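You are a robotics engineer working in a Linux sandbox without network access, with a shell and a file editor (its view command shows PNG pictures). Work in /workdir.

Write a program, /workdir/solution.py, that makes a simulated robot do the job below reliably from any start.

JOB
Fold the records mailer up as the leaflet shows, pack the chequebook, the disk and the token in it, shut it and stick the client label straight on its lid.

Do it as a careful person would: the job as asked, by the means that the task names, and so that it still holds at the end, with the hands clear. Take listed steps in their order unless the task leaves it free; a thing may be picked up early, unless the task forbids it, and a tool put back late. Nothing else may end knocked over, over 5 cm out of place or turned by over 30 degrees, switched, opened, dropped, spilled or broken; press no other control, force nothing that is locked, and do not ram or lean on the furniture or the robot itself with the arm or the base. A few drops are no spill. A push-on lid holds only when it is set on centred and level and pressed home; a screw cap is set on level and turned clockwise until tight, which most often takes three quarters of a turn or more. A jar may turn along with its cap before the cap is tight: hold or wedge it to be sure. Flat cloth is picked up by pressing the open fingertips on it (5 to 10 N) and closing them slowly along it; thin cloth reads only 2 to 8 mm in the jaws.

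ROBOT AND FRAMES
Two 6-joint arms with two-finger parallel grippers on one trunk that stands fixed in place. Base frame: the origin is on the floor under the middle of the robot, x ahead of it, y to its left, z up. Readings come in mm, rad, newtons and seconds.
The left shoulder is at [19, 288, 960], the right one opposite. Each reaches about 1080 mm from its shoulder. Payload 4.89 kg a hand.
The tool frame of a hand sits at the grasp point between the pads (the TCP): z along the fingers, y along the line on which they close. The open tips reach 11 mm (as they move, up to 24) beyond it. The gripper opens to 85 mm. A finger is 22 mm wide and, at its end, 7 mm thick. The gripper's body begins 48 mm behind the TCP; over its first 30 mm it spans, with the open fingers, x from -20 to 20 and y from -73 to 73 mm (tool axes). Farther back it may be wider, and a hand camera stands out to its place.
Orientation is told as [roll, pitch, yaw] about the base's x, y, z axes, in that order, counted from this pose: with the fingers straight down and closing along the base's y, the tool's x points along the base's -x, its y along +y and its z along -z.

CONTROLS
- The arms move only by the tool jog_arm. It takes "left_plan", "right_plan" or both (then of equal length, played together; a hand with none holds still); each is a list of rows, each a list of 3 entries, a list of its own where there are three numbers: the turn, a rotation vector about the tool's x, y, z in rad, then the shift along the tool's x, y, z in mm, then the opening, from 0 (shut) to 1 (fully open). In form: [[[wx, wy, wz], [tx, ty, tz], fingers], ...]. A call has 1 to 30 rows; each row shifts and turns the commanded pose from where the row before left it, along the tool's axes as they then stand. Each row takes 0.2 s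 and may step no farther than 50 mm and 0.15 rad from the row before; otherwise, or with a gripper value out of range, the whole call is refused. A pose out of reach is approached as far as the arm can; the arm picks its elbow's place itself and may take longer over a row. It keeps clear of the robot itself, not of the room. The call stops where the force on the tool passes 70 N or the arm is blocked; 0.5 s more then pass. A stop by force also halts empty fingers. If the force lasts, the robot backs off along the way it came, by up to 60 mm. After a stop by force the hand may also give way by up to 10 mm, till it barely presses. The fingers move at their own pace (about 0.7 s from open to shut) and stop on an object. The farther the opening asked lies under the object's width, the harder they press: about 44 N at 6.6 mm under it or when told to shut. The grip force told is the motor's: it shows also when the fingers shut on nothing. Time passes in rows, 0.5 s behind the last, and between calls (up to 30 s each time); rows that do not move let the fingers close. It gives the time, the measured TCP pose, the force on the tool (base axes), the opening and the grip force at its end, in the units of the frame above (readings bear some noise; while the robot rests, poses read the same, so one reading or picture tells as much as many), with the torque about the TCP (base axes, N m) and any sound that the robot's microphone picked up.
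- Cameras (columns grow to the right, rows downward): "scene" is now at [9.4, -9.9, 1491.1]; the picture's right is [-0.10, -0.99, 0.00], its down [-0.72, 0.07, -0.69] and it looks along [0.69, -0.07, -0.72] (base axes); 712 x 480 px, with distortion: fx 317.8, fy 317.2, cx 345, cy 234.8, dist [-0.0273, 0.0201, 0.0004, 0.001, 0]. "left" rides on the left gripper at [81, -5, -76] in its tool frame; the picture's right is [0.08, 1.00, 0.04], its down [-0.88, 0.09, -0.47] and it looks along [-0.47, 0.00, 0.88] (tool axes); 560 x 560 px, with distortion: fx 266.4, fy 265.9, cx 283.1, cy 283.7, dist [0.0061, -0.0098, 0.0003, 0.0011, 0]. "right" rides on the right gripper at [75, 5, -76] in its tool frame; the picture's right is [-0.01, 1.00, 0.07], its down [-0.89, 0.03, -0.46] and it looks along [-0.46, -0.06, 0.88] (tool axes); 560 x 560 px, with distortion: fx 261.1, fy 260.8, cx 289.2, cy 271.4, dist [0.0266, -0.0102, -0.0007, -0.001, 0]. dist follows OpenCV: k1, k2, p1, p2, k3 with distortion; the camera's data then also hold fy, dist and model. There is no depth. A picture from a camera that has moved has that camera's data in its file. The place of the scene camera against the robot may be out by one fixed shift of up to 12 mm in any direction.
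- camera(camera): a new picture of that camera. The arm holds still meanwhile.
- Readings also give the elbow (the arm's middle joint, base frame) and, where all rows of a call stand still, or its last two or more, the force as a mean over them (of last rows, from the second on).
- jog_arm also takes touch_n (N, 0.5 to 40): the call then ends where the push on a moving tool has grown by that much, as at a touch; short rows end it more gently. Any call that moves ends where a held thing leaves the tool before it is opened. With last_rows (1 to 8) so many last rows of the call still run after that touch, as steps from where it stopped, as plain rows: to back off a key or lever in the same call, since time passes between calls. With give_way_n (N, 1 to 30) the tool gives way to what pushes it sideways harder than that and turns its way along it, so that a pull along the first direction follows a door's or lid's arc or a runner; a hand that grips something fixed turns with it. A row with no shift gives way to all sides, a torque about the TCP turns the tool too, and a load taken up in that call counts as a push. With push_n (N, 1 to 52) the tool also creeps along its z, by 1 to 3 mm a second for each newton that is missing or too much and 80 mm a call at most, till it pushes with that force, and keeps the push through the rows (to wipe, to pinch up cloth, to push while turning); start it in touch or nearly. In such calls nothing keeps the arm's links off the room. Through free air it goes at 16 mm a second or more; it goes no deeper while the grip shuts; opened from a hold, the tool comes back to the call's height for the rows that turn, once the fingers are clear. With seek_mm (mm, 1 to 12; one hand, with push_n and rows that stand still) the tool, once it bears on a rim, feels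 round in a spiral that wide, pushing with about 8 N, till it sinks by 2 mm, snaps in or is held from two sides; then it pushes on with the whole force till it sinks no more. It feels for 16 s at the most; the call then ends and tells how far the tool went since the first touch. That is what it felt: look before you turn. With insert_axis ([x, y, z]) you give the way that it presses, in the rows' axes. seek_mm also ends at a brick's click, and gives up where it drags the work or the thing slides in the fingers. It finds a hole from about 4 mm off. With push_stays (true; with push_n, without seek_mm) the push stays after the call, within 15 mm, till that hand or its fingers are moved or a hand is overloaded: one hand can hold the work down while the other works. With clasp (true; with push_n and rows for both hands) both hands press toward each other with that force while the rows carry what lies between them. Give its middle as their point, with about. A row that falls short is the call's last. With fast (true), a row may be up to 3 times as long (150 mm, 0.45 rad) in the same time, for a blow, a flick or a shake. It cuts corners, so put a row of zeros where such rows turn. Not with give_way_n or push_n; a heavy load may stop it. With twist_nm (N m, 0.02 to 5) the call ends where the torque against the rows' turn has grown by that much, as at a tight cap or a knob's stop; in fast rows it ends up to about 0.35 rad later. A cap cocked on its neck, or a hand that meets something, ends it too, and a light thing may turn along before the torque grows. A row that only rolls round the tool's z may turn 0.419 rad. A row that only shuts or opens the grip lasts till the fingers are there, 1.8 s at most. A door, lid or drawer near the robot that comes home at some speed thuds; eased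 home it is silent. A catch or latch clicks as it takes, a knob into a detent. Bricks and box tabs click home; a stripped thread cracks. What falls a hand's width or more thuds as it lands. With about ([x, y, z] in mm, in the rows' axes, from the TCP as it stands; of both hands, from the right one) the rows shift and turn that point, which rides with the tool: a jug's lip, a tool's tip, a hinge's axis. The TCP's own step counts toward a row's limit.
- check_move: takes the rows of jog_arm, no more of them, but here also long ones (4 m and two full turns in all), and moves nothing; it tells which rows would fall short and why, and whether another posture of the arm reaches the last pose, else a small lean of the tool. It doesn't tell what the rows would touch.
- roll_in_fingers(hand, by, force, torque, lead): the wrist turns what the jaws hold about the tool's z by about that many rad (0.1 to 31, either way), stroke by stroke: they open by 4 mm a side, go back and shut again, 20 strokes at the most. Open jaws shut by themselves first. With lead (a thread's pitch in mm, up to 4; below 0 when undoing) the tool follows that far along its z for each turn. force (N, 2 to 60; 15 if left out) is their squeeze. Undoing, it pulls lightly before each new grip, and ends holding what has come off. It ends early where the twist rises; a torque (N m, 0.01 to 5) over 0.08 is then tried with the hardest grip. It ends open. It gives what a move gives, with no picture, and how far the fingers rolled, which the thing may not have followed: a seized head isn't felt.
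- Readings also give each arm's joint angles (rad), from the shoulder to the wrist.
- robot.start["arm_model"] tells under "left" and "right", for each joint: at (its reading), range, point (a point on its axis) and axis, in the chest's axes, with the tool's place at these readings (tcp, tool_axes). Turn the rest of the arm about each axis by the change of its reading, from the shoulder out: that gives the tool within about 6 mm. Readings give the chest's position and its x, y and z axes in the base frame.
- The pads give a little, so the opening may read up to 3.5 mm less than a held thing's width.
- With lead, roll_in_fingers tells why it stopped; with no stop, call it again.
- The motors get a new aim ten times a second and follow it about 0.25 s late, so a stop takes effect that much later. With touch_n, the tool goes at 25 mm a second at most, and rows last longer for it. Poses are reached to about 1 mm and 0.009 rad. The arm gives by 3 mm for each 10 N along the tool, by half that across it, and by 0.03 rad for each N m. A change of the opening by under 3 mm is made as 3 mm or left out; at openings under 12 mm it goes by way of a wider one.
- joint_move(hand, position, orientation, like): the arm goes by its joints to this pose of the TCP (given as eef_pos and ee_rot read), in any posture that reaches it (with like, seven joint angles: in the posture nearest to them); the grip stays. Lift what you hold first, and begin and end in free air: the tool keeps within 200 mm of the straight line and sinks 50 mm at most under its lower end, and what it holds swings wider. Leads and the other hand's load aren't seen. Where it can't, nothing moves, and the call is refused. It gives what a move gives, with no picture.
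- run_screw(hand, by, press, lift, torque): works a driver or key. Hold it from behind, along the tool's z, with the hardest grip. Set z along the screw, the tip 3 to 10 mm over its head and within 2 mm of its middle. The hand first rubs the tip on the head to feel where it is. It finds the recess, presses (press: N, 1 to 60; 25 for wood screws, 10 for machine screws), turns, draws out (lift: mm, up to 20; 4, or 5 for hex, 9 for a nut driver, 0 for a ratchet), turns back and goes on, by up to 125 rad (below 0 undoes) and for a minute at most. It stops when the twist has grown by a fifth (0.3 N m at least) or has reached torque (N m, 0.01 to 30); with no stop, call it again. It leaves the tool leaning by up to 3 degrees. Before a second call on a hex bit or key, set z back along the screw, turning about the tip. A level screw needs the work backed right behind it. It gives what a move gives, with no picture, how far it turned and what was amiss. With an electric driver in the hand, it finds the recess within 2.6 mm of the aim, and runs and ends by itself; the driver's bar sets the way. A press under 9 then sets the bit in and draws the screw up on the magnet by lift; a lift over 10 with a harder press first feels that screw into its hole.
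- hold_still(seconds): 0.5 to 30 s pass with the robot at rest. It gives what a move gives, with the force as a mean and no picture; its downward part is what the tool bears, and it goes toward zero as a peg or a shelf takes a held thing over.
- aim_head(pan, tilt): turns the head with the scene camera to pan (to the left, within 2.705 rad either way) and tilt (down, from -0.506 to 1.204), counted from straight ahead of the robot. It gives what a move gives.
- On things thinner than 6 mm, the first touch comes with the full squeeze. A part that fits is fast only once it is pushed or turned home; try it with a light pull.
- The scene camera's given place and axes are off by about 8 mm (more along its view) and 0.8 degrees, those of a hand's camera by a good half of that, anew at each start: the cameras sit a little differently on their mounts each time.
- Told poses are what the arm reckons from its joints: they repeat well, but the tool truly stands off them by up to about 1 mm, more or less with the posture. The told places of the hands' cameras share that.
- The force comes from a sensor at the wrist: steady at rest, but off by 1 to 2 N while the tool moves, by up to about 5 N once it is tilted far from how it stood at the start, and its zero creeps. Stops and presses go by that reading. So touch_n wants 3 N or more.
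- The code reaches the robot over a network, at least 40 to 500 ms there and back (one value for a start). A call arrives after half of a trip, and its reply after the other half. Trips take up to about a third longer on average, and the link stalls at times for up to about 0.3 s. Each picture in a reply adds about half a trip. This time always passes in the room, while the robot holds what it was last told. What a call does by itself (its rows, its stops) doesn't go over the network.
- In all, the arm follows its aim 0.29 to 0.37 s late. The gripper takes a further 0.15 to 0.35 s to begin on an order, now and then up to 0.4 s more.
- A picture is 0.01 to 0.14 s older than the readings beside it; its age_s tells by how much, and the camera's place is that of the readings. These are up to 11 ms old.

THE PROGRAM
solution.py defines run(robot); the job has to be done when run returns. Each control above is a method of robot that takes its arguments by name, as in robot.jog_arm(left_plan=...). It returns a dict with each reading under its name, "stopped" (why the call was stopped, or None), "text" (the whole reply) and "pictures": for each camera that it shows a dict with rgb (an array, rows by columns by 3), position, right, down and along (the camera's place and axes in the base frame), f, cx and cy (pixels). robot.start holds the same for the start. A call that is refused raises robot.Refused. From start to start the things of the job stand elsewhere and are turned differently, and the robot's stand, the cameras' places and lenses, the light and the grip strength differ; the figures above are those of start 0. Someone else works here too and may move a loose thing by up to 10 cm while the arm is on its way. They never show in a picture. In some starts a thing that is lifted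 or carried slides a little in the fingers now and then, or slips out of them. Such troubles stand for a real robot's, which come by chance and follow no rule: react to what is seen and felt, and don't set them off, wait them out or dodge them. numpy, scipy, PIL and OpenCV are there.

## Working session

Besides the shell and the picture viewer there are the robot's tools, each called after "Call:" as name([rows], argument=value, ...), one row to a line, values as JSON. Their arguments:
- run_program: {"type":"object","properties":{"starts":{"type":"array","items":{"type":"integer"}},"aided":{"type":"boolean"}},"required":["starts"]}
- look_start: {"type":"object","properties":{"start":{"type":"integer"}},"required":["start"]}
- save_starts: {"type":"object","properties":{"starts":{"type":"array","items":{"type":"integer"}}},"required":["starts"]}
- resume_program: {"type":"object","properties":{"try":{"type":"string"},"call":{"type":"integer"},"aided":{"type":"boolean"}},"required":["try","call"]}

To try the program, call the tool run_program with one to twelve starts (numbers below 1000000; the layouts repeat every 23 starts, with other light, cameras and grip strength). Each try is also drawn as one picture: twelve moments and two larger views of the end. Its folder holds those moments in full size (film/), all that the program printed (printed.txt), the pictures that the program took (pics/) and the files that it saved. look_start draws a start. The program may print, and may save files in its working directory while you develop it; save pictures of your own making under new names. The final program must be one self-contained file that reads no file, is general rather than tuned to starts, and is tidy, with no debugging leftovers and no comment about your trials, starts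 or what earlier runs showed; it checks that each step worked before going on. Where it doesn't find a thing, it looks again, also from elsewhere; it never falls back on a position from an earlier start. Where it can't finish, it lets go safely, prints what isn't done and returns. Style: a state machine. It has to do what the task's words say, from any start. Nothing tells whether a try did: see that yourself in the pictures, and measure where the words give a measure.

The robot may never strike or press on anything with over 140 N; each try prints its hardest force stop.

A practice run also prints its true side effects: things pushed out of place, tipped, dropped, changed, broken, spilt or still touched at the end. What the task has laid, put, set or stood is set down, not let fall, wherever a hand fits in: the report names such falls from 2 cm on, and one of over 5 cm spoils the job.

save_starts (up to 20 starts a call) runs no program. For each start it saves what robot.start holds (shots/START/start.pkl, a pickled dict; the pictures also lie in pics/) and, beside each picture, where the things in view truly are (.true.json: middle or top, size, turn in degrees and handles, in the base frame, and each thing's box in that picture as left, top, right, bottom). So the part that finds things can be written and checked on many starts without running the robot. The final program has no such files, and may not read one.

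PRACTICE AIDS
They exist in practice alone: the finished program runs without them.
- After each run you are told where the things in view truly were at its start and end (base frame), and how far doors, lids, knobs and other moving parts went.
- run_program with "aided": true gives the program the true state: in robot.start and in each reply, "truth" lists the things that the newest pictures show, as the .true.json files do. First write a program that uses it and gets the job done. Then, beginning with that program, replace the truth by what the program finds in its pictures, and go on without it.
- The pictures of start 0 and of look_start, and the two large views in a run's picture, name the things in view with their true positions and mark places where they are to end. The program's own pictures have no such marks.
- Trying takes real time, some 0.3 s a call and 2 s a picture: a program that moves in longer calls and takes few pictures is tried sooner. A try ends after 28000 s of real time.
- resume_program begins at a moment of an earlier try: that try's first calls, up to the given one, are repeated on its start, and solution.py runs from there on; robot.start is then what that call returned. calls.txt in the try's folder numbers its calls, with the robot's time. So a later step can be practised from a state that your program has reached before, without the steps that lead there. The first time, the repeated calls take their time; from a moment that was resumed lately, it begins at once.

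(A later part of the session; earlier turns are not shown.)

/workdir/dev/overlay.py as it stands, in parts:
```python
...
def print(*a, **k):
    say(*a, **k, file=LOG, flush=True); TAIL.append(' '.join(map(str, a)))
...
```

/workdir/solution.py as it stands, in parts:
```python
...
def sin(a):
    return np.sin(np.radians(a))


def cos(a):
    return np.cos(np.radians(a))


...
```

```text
truly, parts that move: records mailer left front ear turns from 90 (shut) to 0 (open) degrees: -0 at the start, -78.9 to 168.9 on the way, 89.5 at the end; records mailer left wall top turns from 90 (shut) to 0 (open) degrees: -0 at the start, -0 to 94.9 on the way, 94.1 at the end; records mailer front wall turns from 90 (shut) to 0 (open) degrees: 0 at the start, 0 to 161.8 on the way, 89.4 at the end; records mailer left inner wall turns from 90 (shut) to 0 (open) degrees: -0 at the start, -0 to 99.3 on the way, 85.3 at the end; records mailer left outer wall turns from 90 (shut) to 0 (open) degrees: 0 at the start, 0 to 90.3 on the way, 89.6 at the end; records mailer left back ear turns from 90 (shut) to 0 (open) degrees: 0 at the start, -75 to 167.6 on the way, 89.5 at the end; records mailer right front ear turns from 90 (shut) to 0 (open) degrees: -0 at the start, -78.9 to 170.5 on the way, 89.5 at the end; records mailer left lid wing turns from 90 (shut) to 0 (open) degrees: 0 at the start, 0 to 162.2 on the way, 89.1 at the end

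start 125: the program ran to its end; ended at 846 s after 393 calls; force stops 0; side effects: none; picture: runs/084_start125/film.png
truly, at the start (base frame, mm): records mailer middle [807.0, -385.0, 736.0], turned -31.0 degrees; chequebook middle [756.0, -114.0, 742.0], turned -125.0 degrees; records mailer inside top [809.0, -381.0, 737.0], turned -31.0 degrees; disk middle [540.0, -222.0, 742.0], turned -28.0 degrees; token middle [696.0, -9.0, 742.0], turned -120.0 degrees; client label middle [1083.0, -437.0, 805.0], turned -41.0 degrees; records mailer left front ear middle [662.0, -405.0, 736.0], turned to -0.0 degrees (shut 90.0, open 0.0); records mailer left inner wall middle [635.0, -281.0, 736.0], turned to -0.0 degrees (shut 90.0, open 0.0); records mailer left wall top middle [667.0, -300.0, 736.0], turned to -0.0 degrees (shut 90.0, open 0.0); records mailer left outer wall middle [699.0, -320.0, 736.0], turned to 0.0 degrees (shut 90.0, open 0.0); records mailer front wall middle [758.0, -464.0, 736.0], turned to 0.0 degrees (shut 90.0, open 0.0); records mailer left lid wing middle [813.0, -172.0, 736.0], turned to 0.0 degrees (shut 90.0, open 0.0); records mailer left back ear middle [757.0, -247.0, 736.0], turned to 0.0 degrees (shut 90.0, open 0.0)
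truly, at the end (base frame, mm): client label middle [671.0, -193.0, 804.0], turned -85.0 degrees; records mailer right wall top middle [671.0, -262.0, 805.0], turned to 93.3 degrees (shut 90.0, open 0.0); records mailer left wall top middle [659.0, -87.0, 805.0], turned to 94.1 degrees (shut 90.0, open 0.0); records mailer right lid wing middle [671.0, -254.0, 777.0], turned to 89.1 degrees (shut 90.0, open 0.0); records mailer right outer wall middle [671.0, -265.0, 771.0], turned to 89.6 degrees (shut 90.0, open 0.0); records mailer left lid wing middle [661.0, -94.0, 777.0], turned to 89.1 degrees (shut 90.0, open 0.0); records mailer right inner wall middle [670.0, -258.0, 771.0], turned to 86.1 degrees (shut 90.0, open 0.0); records mailer left outer wall middle [659.0, -83.0, 771.0], turned to 89.6 degrees (shut 90.0, open 0.0); records mailer left inner wall middle [659.0, -90.0, 770.0], turned to 85.3 degrees (shut 90.0, open 0.0); records mailer lid middle [665.0, -174.0, 803.0], turned to 91.5 degrees (shut 90.0, open 0.0); records mailer front wall middle [605.0, -178.0, 770.0], turned to 89.4 degrees (shut 90.0, open 0.0); records mailer tuck flap middle [609.0, -178.0, 769.0], turned to 88.1 degrees (shut 90.0, open 0.0); records mailer back wall middle [723.0, -170.0, 771.0], turned to 90.8 degrees (shut 90.0, open 0.0); blue desk pad middle [870.0, -311.0, 732.0], turned -41.0 degrees
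truly, parts that move: records mailer left front ear turns from 90 (shut) to 0 (open) degrees: -0 at the start, -78.2 to 172 on the way, 89.5 at the end; records mailer left inner wall turns from 90 (shut) to 0 (open) degrees: -0 at the start, -0 to 109.7 on the way, 85.3 at the end; records mailer left wall top turns from 90 (shut) to 0 (open) degrees: -0 at the start, -0 to 94.8 on the way, 94.1 at the end; records mailer left outer wall turns from 90 (shut) to 0 (open) degrees: 0 at the start, 0 to 90.4 on the way, 89.6 at the end; records mailer front wall turns from 90 (shut) to 0 (open) degrees: 0 at the start, 0 to 161.5 on the way, 89.4 at the end; records mailer left lid wing turns from 90 (shut) to 0 (open) degrees: 0 at the start, 0 to 161.6 on the way, 89.1 at the end; records mailer left back ear turns from 90 (shut) to 0 (open) degrees: 0 at the start, -75.5 to 168 on the way, 89.5 at the end; records mailer back wall turns from 90 (shut) to 0 (open) degrees: -0 at the start, -0.6 to 160.7 on the way, 90.8 at the end

start 126: the program ran to its end; ended at 858 s after 409 calls; force stops 0; side effects: none; picture: runs/084_start126/film.png
truly, at the start (base frame, mm): records mailer middle [749.0, -433.0, 740.0], turned -39.0 degrees; chequebook middle [752.0, -132.0, 747.0], turned -172.0 degrees; records mailer inside top [752.0, -430.0, 742.0], turned -39.0 degrees; disk middle [517.0, -175.0, 747.0], turned -158.0 degrees; token middle [712.0, -31.0, 747.0], turned -52.0 degrees; client label middle [1011.0, -531.0, 809.0], turned -49.0 degrees; records mailer left front ear middle [603.0, -432.0, 740.0], turned to -0.0 degrees (shut 90.0, open 0.0); records mailer front wall middle [690.0, -505.0, 740.0], turned to 0.0 degrees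 (shut 90.0, open 0.0); records mailer left outer wall middle [652.0, -354.0, 740.0], turned to 0.0 degrees (shut 90.0, open 0.0); records mailer left wall top middle [623.0, -330.0, 740.0], turned to -0.0 degrees (shut 90.0, open 0.0); records mailer left inner wall middle [594.0, -306.0, 740.0], turned to -0.0 degrees (shut 90.0, open 0.0); records mailer right front ear middle [779.0, -576.0, 740.0], turned to -0.0 degrees (shut 90.0, open 0.0); records mailer left back ear middle [719.0, -290.0, 740.0], turned to 0.0 degrees (shut 90.0, open 0.0); records mailer left lid wing middle [785.0, -223.0, 740.0], turned to 0.0 degrees (shut 90.0, open 0.0); records mailer right outer wall middle [847.0, -512.0, 740.0], turned to 0.0 degrees (shut 90.0, open 0.0)
truly, at the end (base frame, mm): client label middle [645.0, -230.0, 809.0], turned -96.0 degrees; records mailer right wall top middle [634.0, -298.0, 809.0], turned to 93.0 degrees (shut 90.0, open 0.0); records mailer left wall top middle [652.0, -124.0, 809.0], turned to 94.0 degrees (shut 90.0, open 0.0); records mailer left front ear middle [619.0, -121.0, 774.0], turned to 89.5 degrees (shut 90.0, open 0.0); records mailer right lid wing middle [636.0, -291.0, 781.0], turned to 89.1 degrees (shut 90.0, open 0.0); records mailer right outer wall middle [634.0, -302.0, 775.0], turned to 89.6 degrees (shut 90.0, open 0.0); records mailer left lid wing middle [652.0, -132.0, 781.0], turned to 88.8 degrees (shut 90.0, open 0.0); records mailer left outer wall middle [652.0, -120.0, 775.0], turned to 89.6 degrees (shut 90.0, open 0.0); records mailer right inner wall middle [634.0, -294.0, 775.0], turned to 86.4 degrees (shut 90.0, open 0.0); records mailer left inner wall middle [651.0, -127.0, 775.0], turned to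 85.7 degrees (shut 90.0, open 0.0); records mailer lid middle [643.0, -211.0, 807.0], turned to 91.5 degrees (shut 90.0, open 0.0); records mailer front wall middle [584.0, -205.0, 775.0], turned to 89.4 degrees (shut 90.0, open 0.0); records mailer tuck flap middle [587.0, -205.0, 774.0], turned to 88.1 degrees (shut 90.0, open 0.0); records mailer back wall middle [701.0, -217.0, 775.0], turned to 90.8 degrees (shut 90.0, open 0.0); blue desk pad middle [817.0, -376.0, 737.0], turned -49.0 degrees
truly, parts that move: records mailer left front ear turns from 90 (shut) to 0 (open) degrees: -0 at the start, -74.1 to 172 on the way, 89.5 at the end; records mailer front wall turns from 90 (shut) to 0 (open) degrees: 0 at the start, 0 to 160.8 on the way, 89.4 at the end; records mailer left outer wall turns from 90 (shut) to 0 (open) degrees: 0 at the start, 0 to 90.4 on the way, 89.6 at the end; records mailer left wall top turns from 90 (shut) to 0 (open) degrees: -0 at the start, -0 to 99.7 on the way, 94 at the end; records mailer left inner wall turns from 90 (shut) to 0 (open) degrees: -0 at the start, -0 to 115.8 on the way, 85.7 at the end; records mailer right front ear turns from 90 (shut) to 0 (open) degrees: -0 at the start, -74.1 to 171.8 on the way, 89.5 at the end; records mailer left back ear turns from 90 (shut) to 0 (open) degrees: 0 at the start, -61.3 to 165.4 on the way, 89.5 at the end; records mailer left lid wing turns from 90 (shut) to 0 (open) degrees: 0 at the start, 0 to 160.9 on the way, 88.8 at the end

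start 127: the program ran to its end; ended at 775 s after 393 calls; force stops 0; side effects: none; picture: runs/084_start127/film.png
truly, at the start (base frame, mm): records mailer middle [778.0, -176.0, 736.0], turned -36.0 degrees; chequebook middle [682.0, 89.0, 743.0], turned -70.0 degrees; records mailer inside top [780.0, -173.0, 738.0], turned -36.0 degrees; disk middle [529.0, 32.0, 743.0], turned -143.0 degrees; token middle [751.0, 164.0, 743.0], turned 28.0 degrees; client label middle [1051.0, -231.0, 805.0], turned -42.0 degrees; records mailer left front ear middle [632.0, -183.0, 736.0], turned to -0.0 degrees (shut 90.0, open 0.0); records mailer front wall middle [723.0, -251.0, 736.0], turned to 0.0 degrees (shut 90.0, open 0.0); records mailer left outer wall middle [677.0, -102.0, 736.0], turned to 0.0 degrees (shut 90.0, open 0.0); records mailer left wall top middle [646.0, -80.0, 736.0], turned to -0.0 degrees (shut 90.0, open 0.0); records mailer right front ear middle [816.0, -317.0, 736.0], turned to -0.0 degrees (shut 90.0, open 0.0); records mailer left inner wall middle [616.0, -58.0, 736.0], turned to -0.0 degrees (shut 90.0, open 0.0); records mailer right outer wall middle [879.0, -250.0, 736.0], turned to 0.0 degrees (shut 90.0, open 0.0); records mailer left back ear middle [740.0, -34.0, 736.0], turned to 0.0 degrees (shut 90.0, open 0.0); records mailer back wall middle [833.0, -100.0, 736.0], turned to -0.0 degrees (shut 90.0, open 0.0); blue desk pad middle [838.0, -101.0, 733.0], turned -42.0 degrees
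truly, at the end (base frame, mm): client label middle [643.0, 15.0, 805.0], turned -87.0 degrees; records mailer right wall top middle [644.0, -54.0, 805.0], turned to 93.5 degrees (shut 90.0, open 0.0); records mailer left wall top middle [632.0, 121.0, 805.0], turned to 93.9 degrees (shut 90.0, open 0.0); records mailer right lid wing middle [645.0, -46.0, 777.0], turned to 89.1 degrees (shut 90.0, open 0.0); records mailer right outer wall middle [644.0, -57.0, 771.0], turned to 89.6 degrees (shut 90.0, open 0.0); records mailer left lid wing middle [634.0, 114.0, 777.0], turned to 89.1 degrees (shut 90.0, open 0.0); records mailer right inner wall middle [643.0, -50.0, 771.0], turned to 85.9 degrees (shut 90.0, open 0.0); records mailer left outer wall middle [632.0, 125.0, 771.0], turned to 89.6 degrees (shut 90.0, open 0.0); records mailer left inner wall middle [633.0, 117.0, 771.0], turned to 85.5 degrees (shut 90.0, open 0.0); records mailer lid middle [639.0, 34.0, 803.0], turned to 91.5 degrees (shut 90.0, open 0.0); records mailer front wall middle [579.0, 30.0, 771.0], turned to 89.4 degrees (shut 90.0, open 0.0); records mailer tuck flap middle [582.0, 30.0, 770.0], turned to 88.1 degrees (shut 90.0, open 0.0); records mailer back wall middle [696.0, 37.0, 771.0], turned to 90.8 degrees (shut 90.0, open 0.0); blue desk pad middle [839.0, -102.0, 733.0], turned -42.0 degrees
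truly, parts that move: records mailer left front ear turns from 90 (shut) to 0 (open) degrees: -0 at the start, -78.8 to 171.8 on the way, 89.5 at the end; records mailer front wall turns from 90 (shut) to 0 (open) degrees: 0 at the start, 0 to 161.6 on the way, 89.4 at the end; records mailer left outer wall turns from 90 (shut) to 0 (open) degrees: 0 at the start, 0 to 90.3 on the way, 89.6 at the end; records mailer left wall top turns from 90 (shut) to 0 (open) degrees: -0 at the start, -0 to 94.9 on the way, 93.9 at the end; records mailer right front ear turns from 90 (shut) to 0 (open) degrees: -0 at the start, -78.8 to 168.1 on the way, 89.5 at the end; records mailer left inner wall turns from 90 (shut) to 0 (open) degrees: -0 at the start, -0 to 110.9 on the way, 85.5 at the end; records mailer right outer wall turns from 90 (shut) to 0 (open) degrees: 0 at the start, 0 to 90.4 on the way, 89.6 at the end; records mailer left back ear turns from 90 (shut) to 0 (open) degrees: 0 at the start, -75.1 to 165.4 on the way, 89.5 at the end

start 128: the program ran to its end; ended at 846 s after 392 calls; force stops 0; side effects: none; picture: runs/084_start128/film.png
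truly, at the start (base frame, mm): records mailer middle [769.0, -393.0, 732.0], turned -56.0 degrees; chequebook middle [525.0, -185.0, 739.0], turned -161.0 degrees; records mailer inside top [773.0, -391.0, 734.0], turned -56.0 degrees; disk middle [726.0, -43.0, 739.0], turned -82.0 degrees; token middle [620.0, -79.0, 739.0], turned 173.0 degrees; client label middle [1048.0, -453.0, 802.0], turned -42.0 degrees; records mailer left inner wall middle [657.0, -227.0, 732.0], turned to 0.0 degrees (shut 90.0, open 0.0); records mailer left front ear middle [629.0, -351.0, 733.0], turned to -0.0 degrees (shut 90.0, open 0.0); records mailer front wall middle [692.0, -446.0, 733.0], turned to 0.0 degrees (shut 90.0, open 0.0); records mailer left wall top middle [678.0, -258.0, 732.0], turned to 0.0 degrees (shut 90.0, open 0.0); records mailer left back ear middle [782.0, -248.0, 732.0], turned to 0.0 degrees (shut 90.0, open 0.0); records mailer right front ear middle [757.0, -539.0, 733.0], turned to -0.0 degrees (shut 90.0, open 0.0); records mailer left lid wing middle [864.0, -202.0, 732.0], turned to 0.0 degrees (shut 90.0, open 0.0); records mailer left outer wall middle [699.0, -289.0, 732.0], turned to -0.0 degrees (shut 90.0, open 0.0)
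truly, at the end (base frame, mm): client label middle [644.0, -206.0, 801.0], turned -88.0 degrees; records mailer right wall top middle [643.0, -275.0, 801.0], turned to 93.3 degrees (shut 90.0, open 0.0); records mailer left wall top middle [635.0, -100.0, 801.0], turned to 94.2 degrees (shut 90.0, open 0.0); records mailer right lid wing middle [644.0, -267.0, 773.0], turned to 89.1 degrees (shut 90.0, open 0.0); records mailer right outer wall middle [643.0, -278.0, 767.0], turned to 89.6 degrees (shut 90.0, open 0.0); records mailer left lid wing middle [636.0, -108.0, 773.0], turned to 89.1 degrees (shut 90.0, open 0.0); records mailer right inner wall middle [643.0, -271.0, 767.0], turned to 86.1 degrees (shut 90.0, open 0.0); records mailer left outer wall middle [634.0, -97.0, 767.0], turned to 89.6 degrees (shut 90.0, open 0.0); records mailer left inner wall middle [635.0, -104.0, 767.0], turned to 85.2 degrees (shut 90.0, open 0.0); records mailer lid middle [640.0, -188.0, 799.0], turned to 91.5 degrees (shut 90.0, open 0.0); records mailer front wall middle [580.0, -191.0, 767.0], turned to 89.4 degrees (shut 90.0, open 0.0); records mailer tuck flap middle [583.0, -190.0, 766.0], turned to 88.1 degrees (shut 90.0, open 0.0); records mailer back wall middle [697.0, -185.0, 767.0], turned to 90.8 degrees (shut 90.0, open 0.0); blue desk pad middle [836.0, -324.0, 729.0], turned -42.0 degrees
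truly, parts that move: records mailer left inner wall turns from 90 (shut) to 0 (open) degrees: 0 at the start, 0 to 109.1 on the way, 85.2 at the end; records mailer left front ear turns from 90 (shut) to 0 (open) degrees: -0 at the start, -78.3 to 169.2 on the way, 89.5 at the end; records mailer front wall turns from 90 (shut) to 0 (open) degrees: 0 at the start, 0 to 161.5 on the way, 89.4 at the end; records mailer left wall top turns from 90 (shut) to 0 (open) degrees: 0 at the start, 0 to 94.9 on the way, 94.2 at the end; records mailer left back ear turns from 90 (shut) to 0 (open) degrees: 0 at the start, -77 to 166.1 on the way, 89.5 at the end; records mailer right front ear turns from 90 (shut) to 0 (open) degrees: -0 at the start, -78.3 to 170.8 on the way, 89.5 at the end; records mailer left lid wing turns from 90 (shut) to 0 (open) degrees: 0 at the start, 0 to 163 on the way, 89.1 at the end; records mailer left outer wall turns from 90 (shut) to 0 (open) degrees: -0 at the start, -0 to 90.4 on the way, 89.6 at the end

start 129: the program ran to its end; ended at 867 s after 432 calls; force stops 0; side effects: none; picture: runs/084_start129/film.png
truly, at the start (base frame, mm): records mailer middle [802.0, -279.0, 743.0], turned -46.0 degrees; chequebook middle [595.0, -4.0, 749.0], turned 6.0 degrees; records mailer inside top [805.0, -276.0, 744.0], turned -46.0 degrees; disk middle [813.0, 84.0, 749.0], turned -26.0 degrees; token middle [735.0, -13.0, 749.0], turned 158.0 degrees; client label middle [1075.0, -343.0, 812.0], turned -43.0 degrees; records mailer front wall middle [736.0, -344.0, 743.0], turned to 0.0 degrees (shut 90.0, open 0.0); records mailer left front ear middle [657.0, -262.0, 743.0], turned to -0.0 degrees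 (shut 90.0, open 0.0); records mailer right front ear middle [816.0, -425.0, 743.0], turned to -0.0 degrees (shut 90.0, open 0.0); records mailer left outer wall middle [715.0, -189.0, 743.0], turned to 0.0 degrees (shut 90.0, open 0.0); records mailer left wall top middle [688.0, -162.0, 743.0], turned to -0.0 degrees (shut 90.0, open 0.0); records mailer right outer wall middle [890.0, -369.0, 743.0], turned to 0.0 degrees (shut 90.0, open 0.0); records mailer left inner wall middle [662.0, -135.0, 743.0], turned to -0.0 degrees (shut 90.0, open 0.0); records mailer right wall top middle [917.0, -396.0, 743.0], turned to -0.0 degrees (shut 90.0, open 0.0); records mailer back wall middle [869.0, -213.0, 743.0], turned to -0.0 degrees (shut 90.0, open 0.0); blue desk pad middle [865.0, -209.0, 739.0], turned -43.0 degrees
truly, at the end (base frame, mm): client label middle [681.0, -89.0, 811.0], turned -90.0 degrees; records mailer right wall top middle [678.0, -158.0, 811.0], turned to 93.0 degrees (shut 90.0, open 0.0); records mailer left wall top middle [676.0, 17.0, 811.0], turned to 93.6 degrees (shut 90.0, open 0.0); records mailer right lid wing middle [679.0, -150.0, 784.0], turned to 89.2 degrees (shut 90.0, open 0.0); records mailer right outer wall middle [678.0, -161.0, 777.0], turned to 89.6 degrees (shut 90.0, open 0.0); records mailer right inner wall middle [677.0, -154.0, 777.0], turned to 86.4 degrees (shut 90.0, open 0.0); records mailer left lid wing middle [677.0, 10.0, 784.0], turned to 89.1 degrees (shut 90.0, open 0.0); records mailer left outer wall middle [676.0, 21.0, 777.0], turned to 89.6 degrees (shut 90.0, open 0.0); records mailer left inner wall middle [676.0, 14.0, 777.0], turned to 85.8 degrees (shut 90.0, open 0.0); records mailer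 lid middle [677.0, -70.0, 809.0], turned to 91.5 degrees (shut 90.0, open 0.0); records mailer front wall middle [617.0, -71.0, 777.0], turned to 89.4 degrees (shut 90.0, open 0.0); records mailer tuck flap middle [620.0, -71.0, 776.0], turned to 88.1 degrees (shut 90.0, open 0.0); records mailer back wall middle [735.0, -70.0, 777.0], turned to 90.8 degrees (shut 90.0, open 0.0); blue desk pad middle [866.0, -209.0, 739.0], turned -43.0 degrees
truly, parts that move: records mailer front wall turns from 90 (shut) to 0 (open) degrees: 0 at the start, 0 to 161.6 on the way, 89.4 at the end; records mailer left front ear turns from 90 (shut) to 0 (open) degrees: -0 at the start, -77.7 to 171.9 on the way, 89.5 at the end; records mailer right front ear turns from 90 (shut) to 0 (open) degrees: -0 at the start, -77.7 to 167.7 on the way, 89.5 at the end; records mailer left outer wall turns from 90 (shut) to 0 (open) degrees: 0 at the start, 0 to 90.4 on the way, 89.6 at the end; records mailer left wall top turns from 90 (shut) to 0 (open) degrees: -0 at the start, -0 to 99.9 on the way, 93.6 at the end; records mailer right outer wall turns from 90 (shut) to 0 (open) degrees: 0 at the start, 0 to 90.3 on the way, 89.6 at the end; records mailer left inner wall turns from 90 (shut) to 0 (open) degrees: -0 at the start, -0 to 111.3 on the way, 85.8 at the end; records mailer right wall top turns from 90 (shut) to 0 (open) degrees: -0 at the start, -0 to 94.9 on the way, 93 at the end
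pack: the fingers had no room beside the chequebook

start 130: the program ran to its end; ended at 817 s after 404 calls; force stops 0; side effects: none; picture: runs/084_start130/film.png
truly, at the start (base frame, mm): records mailer middle [795.0, -454.0, 735.0], turned -38.0 degrees; chequebook middle [700.0, -131.0, 742.0], turned 111.0 degrees; records mailer inside top [797.0, -451.0, 737.0], turned -38.0 degrees; disk middle [668.0, -32.0, 741.0], turned -53.0 degrees; token middle [770.0, -70.0, 742.0], turned 80.0 degrees; client label middle [1061.0, -524.0, 805.0], turned -45.0 degrees; records mailer left front ear middle [648.0, -457.0, 735.0], turned to -0.0 degrees (shut 90.0, open 0.0); records mailer left inner wall middle [636.0, -331.0, 735.0], turned to -0.0 degrees (shut 90.0, open 0.0); records mailer left wall top middle [666.0, -354.0, 735.0], turned to -0.0 degrees (shut 90.0, open 0.0); records mailer front wall middle [738.0, -527.0, 735.0], turned to 0.0 degrees (shut 90.0, open 0.0); records mailer left outer wall middle [695.0, -377.0, 735.0], turned to 0.0 degrees (shut 90.0, open 0.0); records mailer left back ear middle [761.0, -311.0, 735.0], turned to 0.0 degrees (shut 90.0, open 0.0); records mailer right front ear middle [829.0, -596.0, 735.0], turned to -0.0 degrees (shut 90.0, open 0.0)
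truly, at the end (base frame, mm): client label middle [669.0, -254.0, 804.0], turned -88.0 degrees; records mailer right wall top middle [667.0, -322.0, 804.0], turned to 93.0 degrees (shut 90.0, open 0.0); records mailer left wall top middle [662.0, -147.0, 804.0], turned to 94.0 degrees (shut 90.0, open 0.0); records mailer right lid wing middle [668.0, -314.0, 776.0], turned to 89.1 degrees (shut 90.0, open 0.0); records mailer left lid wing middle [664.0, -154.0, 776.0], turned to 89.1 degrees (shut 90.0, open 0.0); records mailer right outer wall middle [667.0, -325.0, 770.0], turned to 89.6 degrees (shut 90.0, open 0.0); records mailer left outer wall middle [662.0, -143.0, 770.0], turned to 89.6 degrees (shut 90.0, open 0.0); records mailer right inner wall middle [666.0, -318.0, 770.0], turned to 86.4 degrees (shut 90.0, open 0.0); records mailer left inner wall middle [662.0, -150.0, 770.0], turned to 85.4 degrees (shut 90.0, open 0.0); records mailer lid middle [665.0, -234.0, 802.0], turned to 91.5 degrees (shut 90.0, open 0.0); records mailer front wall middle [605.0, -236.0, 770.0], turned to 89.4 degrees (shut 90.0, open 0.0); records mailer tuck flap middle [608.0, -236.0, 769.0], turned to 88.1 degrees (shut 90.0, open 0.0); records mailer back wall middle [723.0, -233.0, 770.0], turned to 90.8 degrees (shut 90.0, open 0.0); blue desk pad middle [856.0, -385.0, 732.0], turned -45.0 degrees
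truly, parts that move: records mailer left front ear turns from 90 (shut) to 0 (open) degrees: -0 at the start, -76.6 to 172 on the way, 89.5 at the end; records mailer left inner wall turns from 90 (shut) to 0 (open) degrees: -0 at the start, -0 to 110.5 on the way, 85.4 at the end; records mailer left wall top turns from 90 (shut) to 0 (open) degrees: -0 at the start, -0 to 97.8 on the way, 94 at the end; records mailer front wall turns from 90 (shut) to 0 (open) degrees: 0 at the start, 0 to 161.3 on the way, 89.4 at the end; records mailer left outer wall turns from 90 (shut) to 0 (open) degrees: 0 at the start, 0 to 90.4 on the way, 89.6 at the end; records mailer left back ear turns from 90 (shut) to 0 (open) degrees: 0 at the start, -56.6 to 165.9 on the way, 89.5 at the end; records mailer right front ear turns from 90 (shut) to 0 (open) degrees: -0 at the start, -76.6 to 172 on the way, 89.5 at the end; records mailer back wall turns from 90 (shut) to 0 (open) degrees: -0 at the start, -0.5 to 156.1 on the way, 90.8 at the end

start 131: the program ran to its end; ended at 758 s after 395 calls; force stops 0; side effects: none; picture: runs/084_start131/film.png
truly, at the start (base frame, mm): records mailer middle [824.0, -462.0, 747.0], turned -31.0 degrees; chequebook middle [746.0, -166.0, 753.0], turned -122.0 degrees; records mailer inside top [826.0, -459.0, 749.0], turned -31.0 degrees; disk middle [654.0, -23.0, 752.0], turned 165.0 degrees; token middle [771.0, -50.0, 754.0], turned -92.0 degrees; client label middle [1062.0, -513.0, 816.0], turned -49.0 degrees; records mailer left front ear middle [678.0, -482.0, 747.0], turned to -0.0 degrees (shut 90.0, open 0.0); records mailer left inner wall middle [652.0, -358.0, 747.0], turned to -0.0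 degrees (shut 90.0, open 0.0); records mailer left wall top middle [684.0, -377.0, 747.0], turned to -0.0 degrees (shut 90.0, open 0.0); records mailer left outer wall middle [716.0, -397.0, 747.0], turned to 0.0 degrees (shut 90.0, open 0.0); records mailer front wall middle [775.0, -542.0, 747.0], turned to 0.0 degrees (shut 90.0, open 0.0)
truly, at the end (base frame, mm): client label middle [686.0, -216.0, 816.0], turned -95.0 degrees; records mailer right wall top middle [675.0, -283.0, 816.0], turned to 93.2 degrees (shut 90.0, open 0.0); records mailer left wall top middle [692.0, -108.0, 816.0], turned to 94.2 degrees (shut 90.0, open 0.0); records mailer right lid wing middle [677.0, -275.0, 788.0], turned to 89.1 degrees (shut 90.0, open 0.0); records mailer right outer wall middle [675.0, -286.0, 782.0], turned to 89.6 degrees (shut 90.0, open 0.0); records mailer left lid wing middle [692.0, -116.0, 788.0], turned to 89.1 degrees (shut 90.0, open 0.0); records mailer left outer wall middle [692.0, -105.0, 782.0], turned to 89.6 degrees (shut 90.0, open 0.0); records mailer right inner wall middle [675.0, -279.0, 782.0], turned to 86.2 degrees (shut 90.0, open 0.0); records mailer left inner wall middle [691.0, -112.0, 782.0], turned to 85.2 degrees (shut 90.0, open 0.0); records mailer lid middle [684.0, -196.0, 814.0], turned to 91.5 degrees (shut 90.0, open 0.0); records mailer front wall middle [624.0, -190.0, 781.0], turned to 89.4 degrees (shut 90.0, open 0.0); records mailer tuck flap middle [627.0, -190.0, 781.0], turned to 88.1 degrees (shut 90.0, open 0.0); records mailer back wall middle [742.0, -201.0, 782.0], turned to 90.8 degrees (shut 90.0, open 0.0); blue desk pad middle [867.0, -360.0, 744.0], turned -49.0 degrees
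truly, parts that move: records mailer left front ear turns from 90 (shut) to 0 (open) degrees: -0 at the start, -77.8 to 172 on the way, 89.5 at the end; records mailer left inner wall turns from 90 (shut) to 0 (open) degrees: -0 at the start, -0 to 108.1 on the way, 85.2 at the end; records mailer left wall top turns from 90 (shut) to 0 (open) degrees: -0 at the start, -0 to 97.7 on the way, 94.2 at the end; records mailer left outer wall turns from 90 (shut) to 0 (open) degrees: 0 at the start, 0 to 90.3 on the way, 89.6 at the end; records mailer front wall turns from 90 (shut) to 0 (open) degrees: 0 at the start, 0 to 161.4 on the way, 89.4 at the end; records mailer left back ear turns from 90 (shut) to 0 (open) degrees: 0 at the start, -75.8 to 165.7 on the way, 89.5 at the end; records mailer back wall turns from 90 (shut) to 0 (open) degrees: -0 at the start, -0.5 to 160.8 on the way, 90.8 at the end; records mailer left lid wing turns from 90 (shut) to 0 (open) degrees: 0 at the start, 0 to 161.3 on the way, 89.1 at the end

start 132: the program ran to its end; ended at 849 s after 400 calls; force stops 0; side effects: none; picture: runs/084_start132/film.png
truly, at the start (base frame, mm): records mailer middle [790.0, -317.0, 738.0], turned -35.0 degrees; chequebook middle [735.0, -46.0, 744.0], turned -30.0 degrees; records mailer inside top [792.0, -313.0, 739.0], turned -35.0 degrees; disk middle [577.0, -46.0, 745.0], turned -87.0 degrees; token middle [725.0, 77.0, 744.0], turned 27.0 degrees; client label middle [1065.0, -371.0, 807.0], turned -40.0 degrees; records mailer left front ear middle [644.0, -326.0, 738.0], turned to -0.0 degrees (shut 90.0, open 0.0); records mailer front wall middle [736.0, -393.0, 738.0], turned to 0.0 degrees (shut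 90.0, open 0.0); records mailer left outer wall middle [688.0, -244.0, 738.0], turned to 0.0 degrees (shut 90.0, open 0.0); records mailer left wall top middle [657.0, -222.0, 738.0], turned to -0.0 degrees (shut 90.0, open 0.0); records mailer left inner wall middle [627.0, -200.0, 738.0], turned to -0.0 degrees (shut 90.0, open 0.0); records mailer right front ear middle [829.0, -458.0, 738.0], turned to -0.0 degrees (shut 90.0, open 0.0); records mailer left back ear middle [751.0, -176.0, 738.0], turned to 0.0 degrees (shut 90.0, open 0.0); records mailer left lid wing middle [812.0, -104.0, 738.0], turned to 0.0 degrees (shut 90.0, open 0.0); records mailer right outer wall middle [892.0, -389.0, 738.0], turned to 0.0 degrees (shut 90.0, open 0.0); records mailer back wall middle [844.0, -240.0, 738.0], turned to -0.0 degrees (shut 90.0, open 0.0)
truly, at the end (base frame, mm): client label middle [655.0, -137.0, 806.0], turned -86.0 degrees; records mailer right wall top middle [657.0, -207.0, 807.0], turned to 93.4 degrees (shut 90.0, open 0.0); records mailer left wall top middle [645.0, -32.0, 807.0], turned to 94.1 degrees (shut 90.0, open 0.0); records mailer right lid wing middle [658.0, -199.0, 779.0], turned to 89.1 degrees (shut 90.0, open 0.0); records mailer right outer wall middle [657.0, -211.0, 772.0], turned to 89.6 degrees (shut 90.0, open 0.0); records mailer left lid wing middle [647.0, -40.0, 779.0], turned to 89.1 degrees (shut 90.0, open 0.0); records mailer right inner wall middle [657.0, -203.0, 772.0], turned to 86.0 degrees (shut 90.0, open 0.0); records mailer left outer wall middle [645.0, -29.0, 772.0], turned to 89.6 degrees (shut 90.0, open 0.0); records mailer left inner wall middle [645.0, -36.0, 772.0], turned to 85.3 degrees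 (shut 90.0, open 0.0); records mailer lid middle [652.0, -120.0, 804.0], turned to 91.5 degrees (shut 90.0, open 0.0); records mailer front wall middle [592.0, -124.0, 772.0], turned to 89.4 degrees (shut 90.0, open 0.0); records mailer tuck flap middle [595.0, -124.0, 771.0], turned to 88.1 degrees (shut 90.0, open 0.0); records mailer back wall middle [709.0, -116.0, 772.0], turned to 90.8 degrees (shut 90.0, open 0.0); blue desk pad middle [848.0, -248.0, 734.0], turned -40.0 degrees
truly, parts that move: records mailer left front ear turns from 90 (shut) to 0 (open) degrees: -0 at the start, -77.5 to 172 on the way, 89.5 at the end; records mailer front wall turns from 90 (shut) to 0 (open) degrees: 0 at the start, 0 to 161.5 on the way, 89.4 at the end; records mailer left outer wall turns from 90 (shut) to 0 (open) degrees: 0 at the start, 0 to 90.4 on the way, 89.6 at the end; records mailer left wall top turns from 90 (shut) to 0 (open) degrees: -0 at the start, -0 to 99.7 on the way, 94.1 at the end; records mailer left inner wall turns from 90 (shut) to 0 (open) degrees: -0 at the start, -0 to 114.5 on the way, 85.3 at the end; records mailer right front ear turns from 90 (shut) to 0 (open) degrees: -0 at the start, -77.5 to 172 on the way, 89.5 at the end; records mailer left back ear turns from 90 (shut) to 0 (open) degrees: 0 at the start, -53.8 to 161.5 on the way, 89.5 at the end; records mailer left lid wing turns from 90 (shut) to 0 (open) degrees: 0 at the start, 0 to 161.6 on the way, 89.1 at the end

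start 137: the program ran to its end; ended at 877 s after 387 calls; force stops 0; side effects: none; picture: runs/084_start137/film.png
truly, at the start (base frame, mm): records mailer middle [826.0, -272.0, 735.0], turned -1.0 degrees; chequebook middle [483.0, -172.0, 741.0], turned 61.0 degrees; records mailer inside top [826.0, -268.0, 736.0], turned -1.0 degrees; disk middle [523.0, -37.0, 742.0], turned 0.0 degrees; token middle [627.0, -10.0, 741.0], turned 77.0 degrees; client label middle [1079.0, -157.0, 804.0], turned -4.0 degrees; records mailer left inner wall middle [625.0, -270.0, 735.0], turned to -0.0 degrees (shut 90.0, open 0.0); records mailer left front ear middle [711.0, -363.0, 735.0], turned to -0.0 degrees (shut 90.0, open 0.0); mailer leaflet middle [848.0, 191.0, 862.0], turned -8.0 degrees; records mailer left wall top middle [663.0, -271.0, 735.0], turned to -0.0 degrees (shut 90.0, open 0.0); records mailer left outer wall middle [701.0, -271.0, 735.0], turned to 0.0 degrees (shut 90.0, open 0.0); records mailer left lid wing middle [723.0, -86.0, 735.0], turned to 0.0 degrees (shut 90.0, open 0.0); records mailer tuck flap middle [829.0, 1.0, 735.0], turned to -0.0 degrees (shut 90.0, open 0.0); records mailer front wall middle [825.0, -365.0, 735.0], turned to 0.0 degrees (shut 90.0, open 0.0); records mailer left back ear middle [713.0, -179.0, 735.0], turned to 0.0 degrees (shut 90.0, open 0.0)
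truly, at the end (base frame, mm): client label middle [595.0, -215.0, 803.0], turned -65.0 degrees; records mailer left wall top middle [560.0, -112.0, 804.0], turned to 94.1 degrees (shut 90.0, open 0.0); records mailer right wall top middle [626.0, -274.0, 804.0], turned to 93.0 degrees (shut 90.0, open 0.0); records mailer left lid wing middle [564.0, -119.0, 776.0], turned to 89.1 degrees (shut 90.0, open 0.0); records mailer right lid wing middle [625.0, -267.0, 776.0], turned to 89.2 degrees (shut 90.0, open 0.0); records mailer left outer wall middle [558.0, -109.0, 770.0], turned to 89.6 degrees (shut 90.0, open 0.0); records mailer right outer wall middle [628.0, -277.0, 770.0], turned to 89.6 degrees (shut 90.0, open 0.0); records mailer left inner wall middle [561.0, -116.0, 769.0], turned to 85.3 degrees (shut 90.0, open 0.0); records mailer right inner wall middle [625.0, -271.0, 770.0], turned to 86.4 degrees (shut 90.0, open 0.0); records mailer lid middle [593.0, -193.0, 802.0], turned to 91.5 degrees (shut 90.0, open 0.0); records mailer front wall middle [538.0, -216.0, 769.0], turned to 89.4 degrees (shut 90.0, open 0.0); records mailer tuck flap middle [541.0, -215.0, 768.0], turned to 88.1 degrees (shut 90.0, open 0.0); records mailer back wall middle [647.0, -171.0, 770.0], turned to 90.8 degrees (shut 90.0, open 0.0); blue desk pad middle [833.0, -185.0, 731.0], turned -4.0 degrees
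truly, parts that move: records mailer left inner wall turns from 90 (shut) to 0 (open) degrees: -0 at the start, -0 to 112.6 on the way, 85.3 at the end; records mailer left front ear turns from 90 (shut) to 0 (open) degrees: -0 at the start, -77.5 to 171 on the way, 89.5 at the end; records mailer left wall top turns from 90 (shut) to 0 (open) degrees: -0 at the start, -0 to 96 on the way, 94.1 at the end; records mailer left outer wall turns from 90 (shut) to 0 (open) degrees: 0 at the start, 0 to 90.4 on the way, 89.6 at the end; records mailer left lid wing turns from 90 (shut) to 0 (open) degrees: 0 at the start, 0 to 161.3 on the way, 89.1 at the end; records mailer tuck flap turns from 90 (shut) to 0 (open) degrees: -0 at the start, -0.9 to 128.9 on the way, 88.1 at the end; records mailer front wall turns from 90 (shut) to 0 (open) degrees: 0 at the start, 0 to 161.3 on the way, 89.4 at the end; records mailer left back ear turns from 90 (shut) to 0 (open) degrees: 0 at the start, -77.3 to 163.8 on the way, 89.5 at the end
```

```bash
cd /workdir && cp -r src tmp/src_084 && cp solution.py tmp/solution_084.py && python3 - <<'EOF'
import numpy as np
D={122:((583,-216,-68),(606,-284),(537,-115),(572,-199)),
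123:((635,-246,-91),(629,-318),(633,-136),(631,-227)),
124:((653,-55,-81),(660,-126),(632,54),(646,-36)),
125:((671,-193,-85),(671,-265),(659,-83),(665,-174)),
126:((645,-230,-96),(634,-302),(652,-120),(643,-211)),
127:((643,15,-87),(644,-57),(632,125),(639,34)),
128:((644,-206,-88),(643,-278),(634,-97),(640,-188)),
129:((681,-89,-90),(678,-161),(676,21),(677,-70)),
130:((669,-254,-88),(667,-325),(662,-143),(665,-234)),
131:((686,-216,-95),(675,-286),(692,-105),(684,-196)),
132:((655,-137,-86),(657,-211),(645,-29),(652,-120)),
137:((595,-215,-65),(628,-277),(558,-109),(593,-193))}
for s,(l,r,le,lid) in D.items():
    d=np.subtract(r,le); yaw=np.degrees(np.arctan2(d[1],d[0])); c,sn=np.cos(np.radians(yaw)),np.sin(np.radians(yaw))
    o=np.subtract(l[:2],lid)
    print(s,'skew %.1f'%(l[2]-yaw),'offset in lid %.1f %.1f'%(c*o[0]+sn*o[1],-sn*o[0]+c*o[1]))
EOF
ls runs/084_start129 runs/084_start129/film; ls runs/084_start129/pics | tail -30; cat runs/084_start*/printed.txt
```

```text
122 skew -0.2 offset in lid 19.9 3.8
123 skew 0.3 offset in lid 18.9 4.4
124 skew 0.2 offset in lid 19.9 4.0
125 skew 1.2 offset in lid 19.4 4.7
126 skew -0.4 offset in lid 18.7 3.9
127 skew -0.8 offset in lid 19.2 2.7
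128 skew -0.8 offset in lid 18.2 3.1
129 skew -0.6 offset in lid 19.0 3.8
130 skew 0.4 offset in lid 20.1 3.4
131 skew 0.4 offset in lid 19.7 3.9
132 skew 0.2 offset in lid 17.2 1.9
137 skew 2.4 offset in lid 21.1 -6.6
runs/084_start129:
calls.txt
film
film.png
pics
printed.txt
solution.py

runs/084_start129/film:
00_0s.png
01_40s.png
02_91s.png
03_128s.png
04_193s.png
05_290s.png
06_405s.png
07_524s.png
08_611s.png
09_682s.png
10_777s.png
11_867s.png
408_scene.json
408_scene.png
409_left.json
409_left.png
410_right.json
410_right.png
428_scene.json
428_scene.png
429_left.json
429_left.png
430_right.json
430_right.png
432_scene.json
432_scene.png
434_right.json
434_right.png
436_right.json
436_right.png
444_left.json
444_left.png
455_right.json
455_right.png
473_right.json
473_right.png
475_scene.json
475_scene.png
476_left.json
476_left.png
477_right.json
477_right.png
pack: the fingers had no room beside the chequebook
```

View /workdir/runs/084_start129/film.png

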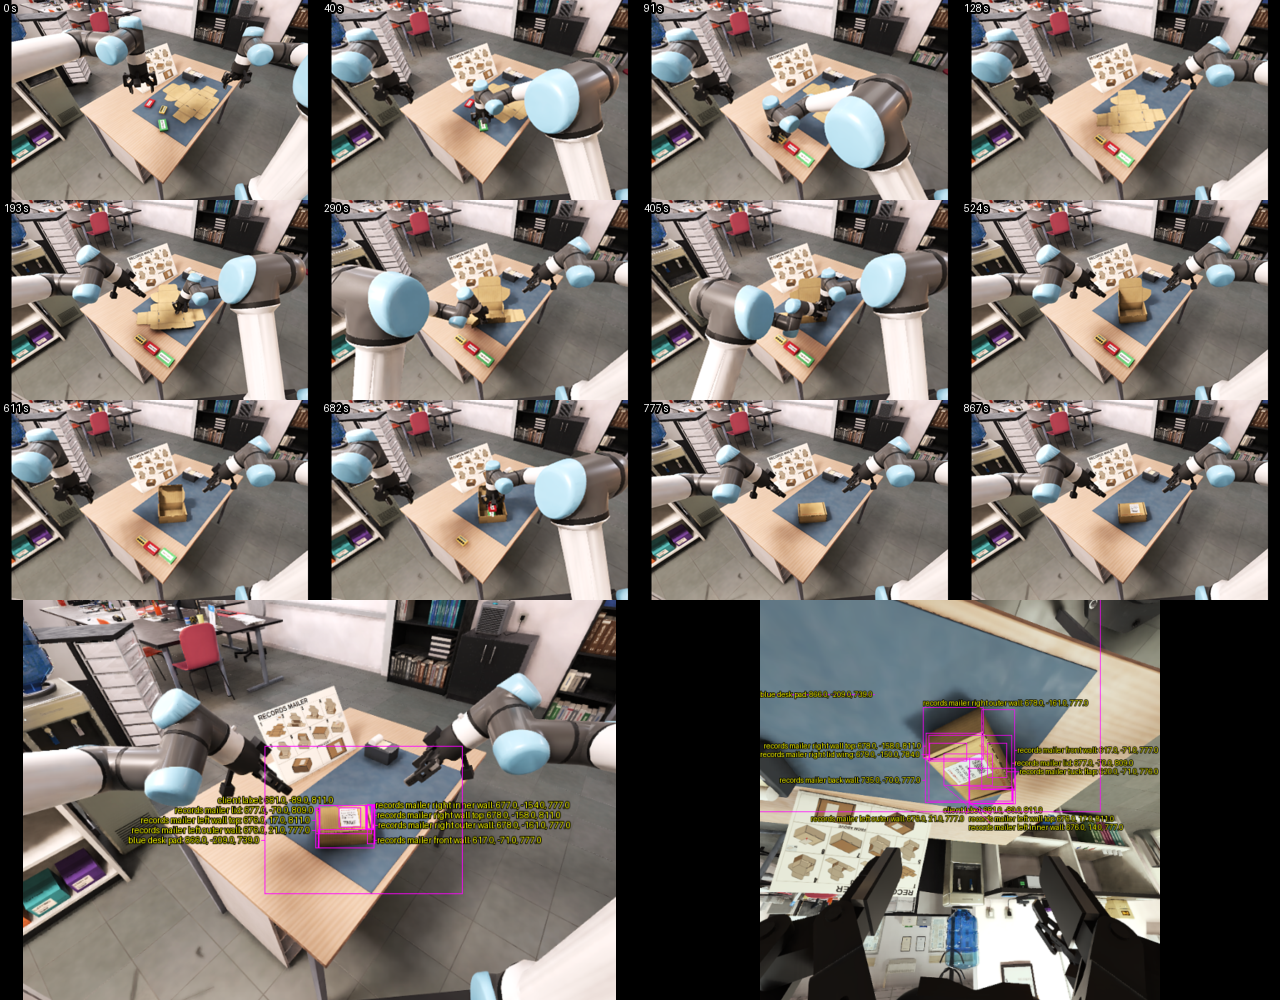

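```bash
cd /workdir && cat dev/mont.py; ls runs/084_start137/pics/*.png | tail -24; tail -60 runs/084_start137/calls.txt | cut -c1-200
```

```text
"""mont.py RUN cols name..."""
import sys, glob
from PIL import Image
run, cols = sys.argv[1], int(sys.argv[2])
ims = [Image.open(glob.glob(f'/workdir/runs/{run}/pics/{int(n):03d}_*.png')[0]) for n in sys.argv[3:]]
ims = [i.crop((156, 60, 536, 440)).resize((560, 560)) if i.width > 600 else i for i in ims]
o = Image.new('RGB', (560 * cols, 560 * -(-len(ims) // cols)))
for k, i in enumerate(ims): o.paste(i, (560 * (k % cols), 560 * (k // cols)))
o.save('/workdir/tmp/v.png')
runs/084_start137/pics/329_right.png
runs/084_start137/pics/331_right.png
runs/084_start137/pics/333_right.png
runs/084_start137/pics/340_right.png
runs/084_start137/pics/346_right.png
runs/084_start137/pics/348_right.png
runs/084_start137/pics/350_right.png
runs/084_start137/pics/357_right.png
runs/084_start137/pics/362_right.png
runs/084_start137/pics/366_scene.png
runs/084_start137/pics/367_left.png
runs/084_start137/pics/368_right.png
runs/084_start137/pics/383_scene.png
runs/084_start137/pics/384_left.png
runs/084_start137/pics/385_right.png
runs/084_start137/pics/387_scene.png
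runs/084_start137/pics/389_right.png
runs/084_start137/pics/391_right.png
runs/084_start137/pics/398_left.png
runs/084_start137/pics/409_right.png
runs/084_start137/pics/428_right.png
runs/084_start137/pics/431_scene.png
runs/084_start137/pics/432_left.png
runs/084_start137/pics/433_right.png
328 745.1 s jog_arm
329 752.1 s jog_arm
330 756.1 s jog_arm
331 758.3 s jog_arm
332 761.0 s jog_arm
333 763.0 s jog_arm
334 765.5 s jog_arm
335 767.7 s jog_arm
336 770.8 s jog_arm
337 772.2 s jog_arm
338 775.8 s jog_arm
339 776.1 s camera
340 776.8 s camera
341 777.3 s camera
342 781.6 s jog_arm
343 782.0 s camera
344 786.6 s jog_arm
345 787.1 s camera
346 790.0 s jog_arm
347 790.5 s camera
348 794.3 s jog_arm
349 796.9 s jog_arm
350 799.0 s jog_arm
351 803.1 s jog_arm
352 807.3 s jog_arm
353 810.5 s jog_arm
354 811.0 s camera
355 815.3 s jog_arm
356 819.3 s jog_arm
357 821.9 s jog_arm
358 823.5 s jog_arm
359 826.9 s jog_arm
360 828.3 s jog_arm
361 831.1 s jog_arm
362 836.7 s jog_arm
363 839.9 s jog_arm
364 840.3 s camera
365 843.2 s jog_arm
366 845.2 s jog_arm
367 846.8 s jog_arm
368 848.5 s jog_arm
369 849.7 s jog_arm
370 851.7 s jog_arm
371 853.4 s jog_arm
372 854.9 s jog_arm
373 856.1 s jog_arm
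374 858.2 s jog_arm
375 859.9 s jog_arm
376 861.5 s jog_arm
377 862.7 s jog_arm
378 864.9 s jog_arm
379 866.6 s jog_arm
380 868.7 s jog_arm
381 869.9 s jog_arm
382 870.3 s camera
383 873.8 s jog_arm
384 874.9 s jog_arm
385 875.3 s camera
386 875.9 s camera
387 876.5 s camera
```

```bash
cd /workdir && python3 dev/mont.py 084_start137 3 389 391 398 409 428 362 && python3 - <<'EOF'
import glob,re
from PIL import Image, ImageDraw
runs=sorted(glob.glob('/workdir/runs/084_start*'))
o=Image.new('RGB',(400*4,400*3))
for k,r in enumerate(runs):
    p=sorted(glob.glob(r+'/pics/*.png'))
    sc=[i for i,f in enumerate(p) if 'scene' in f]
    f=p[sc[-4]-1]
    im=Image.open(f).resize((400,400)); ImageDraw.Draw(im).text((5,5),r[-3:]+' '+f[-13:],fill='yellow')
    o.paste(im,(400*(k%4),400*(k//4)))
o.save('/workdir/tmp/v2.png')
EOF
```

```text
(no output)
```

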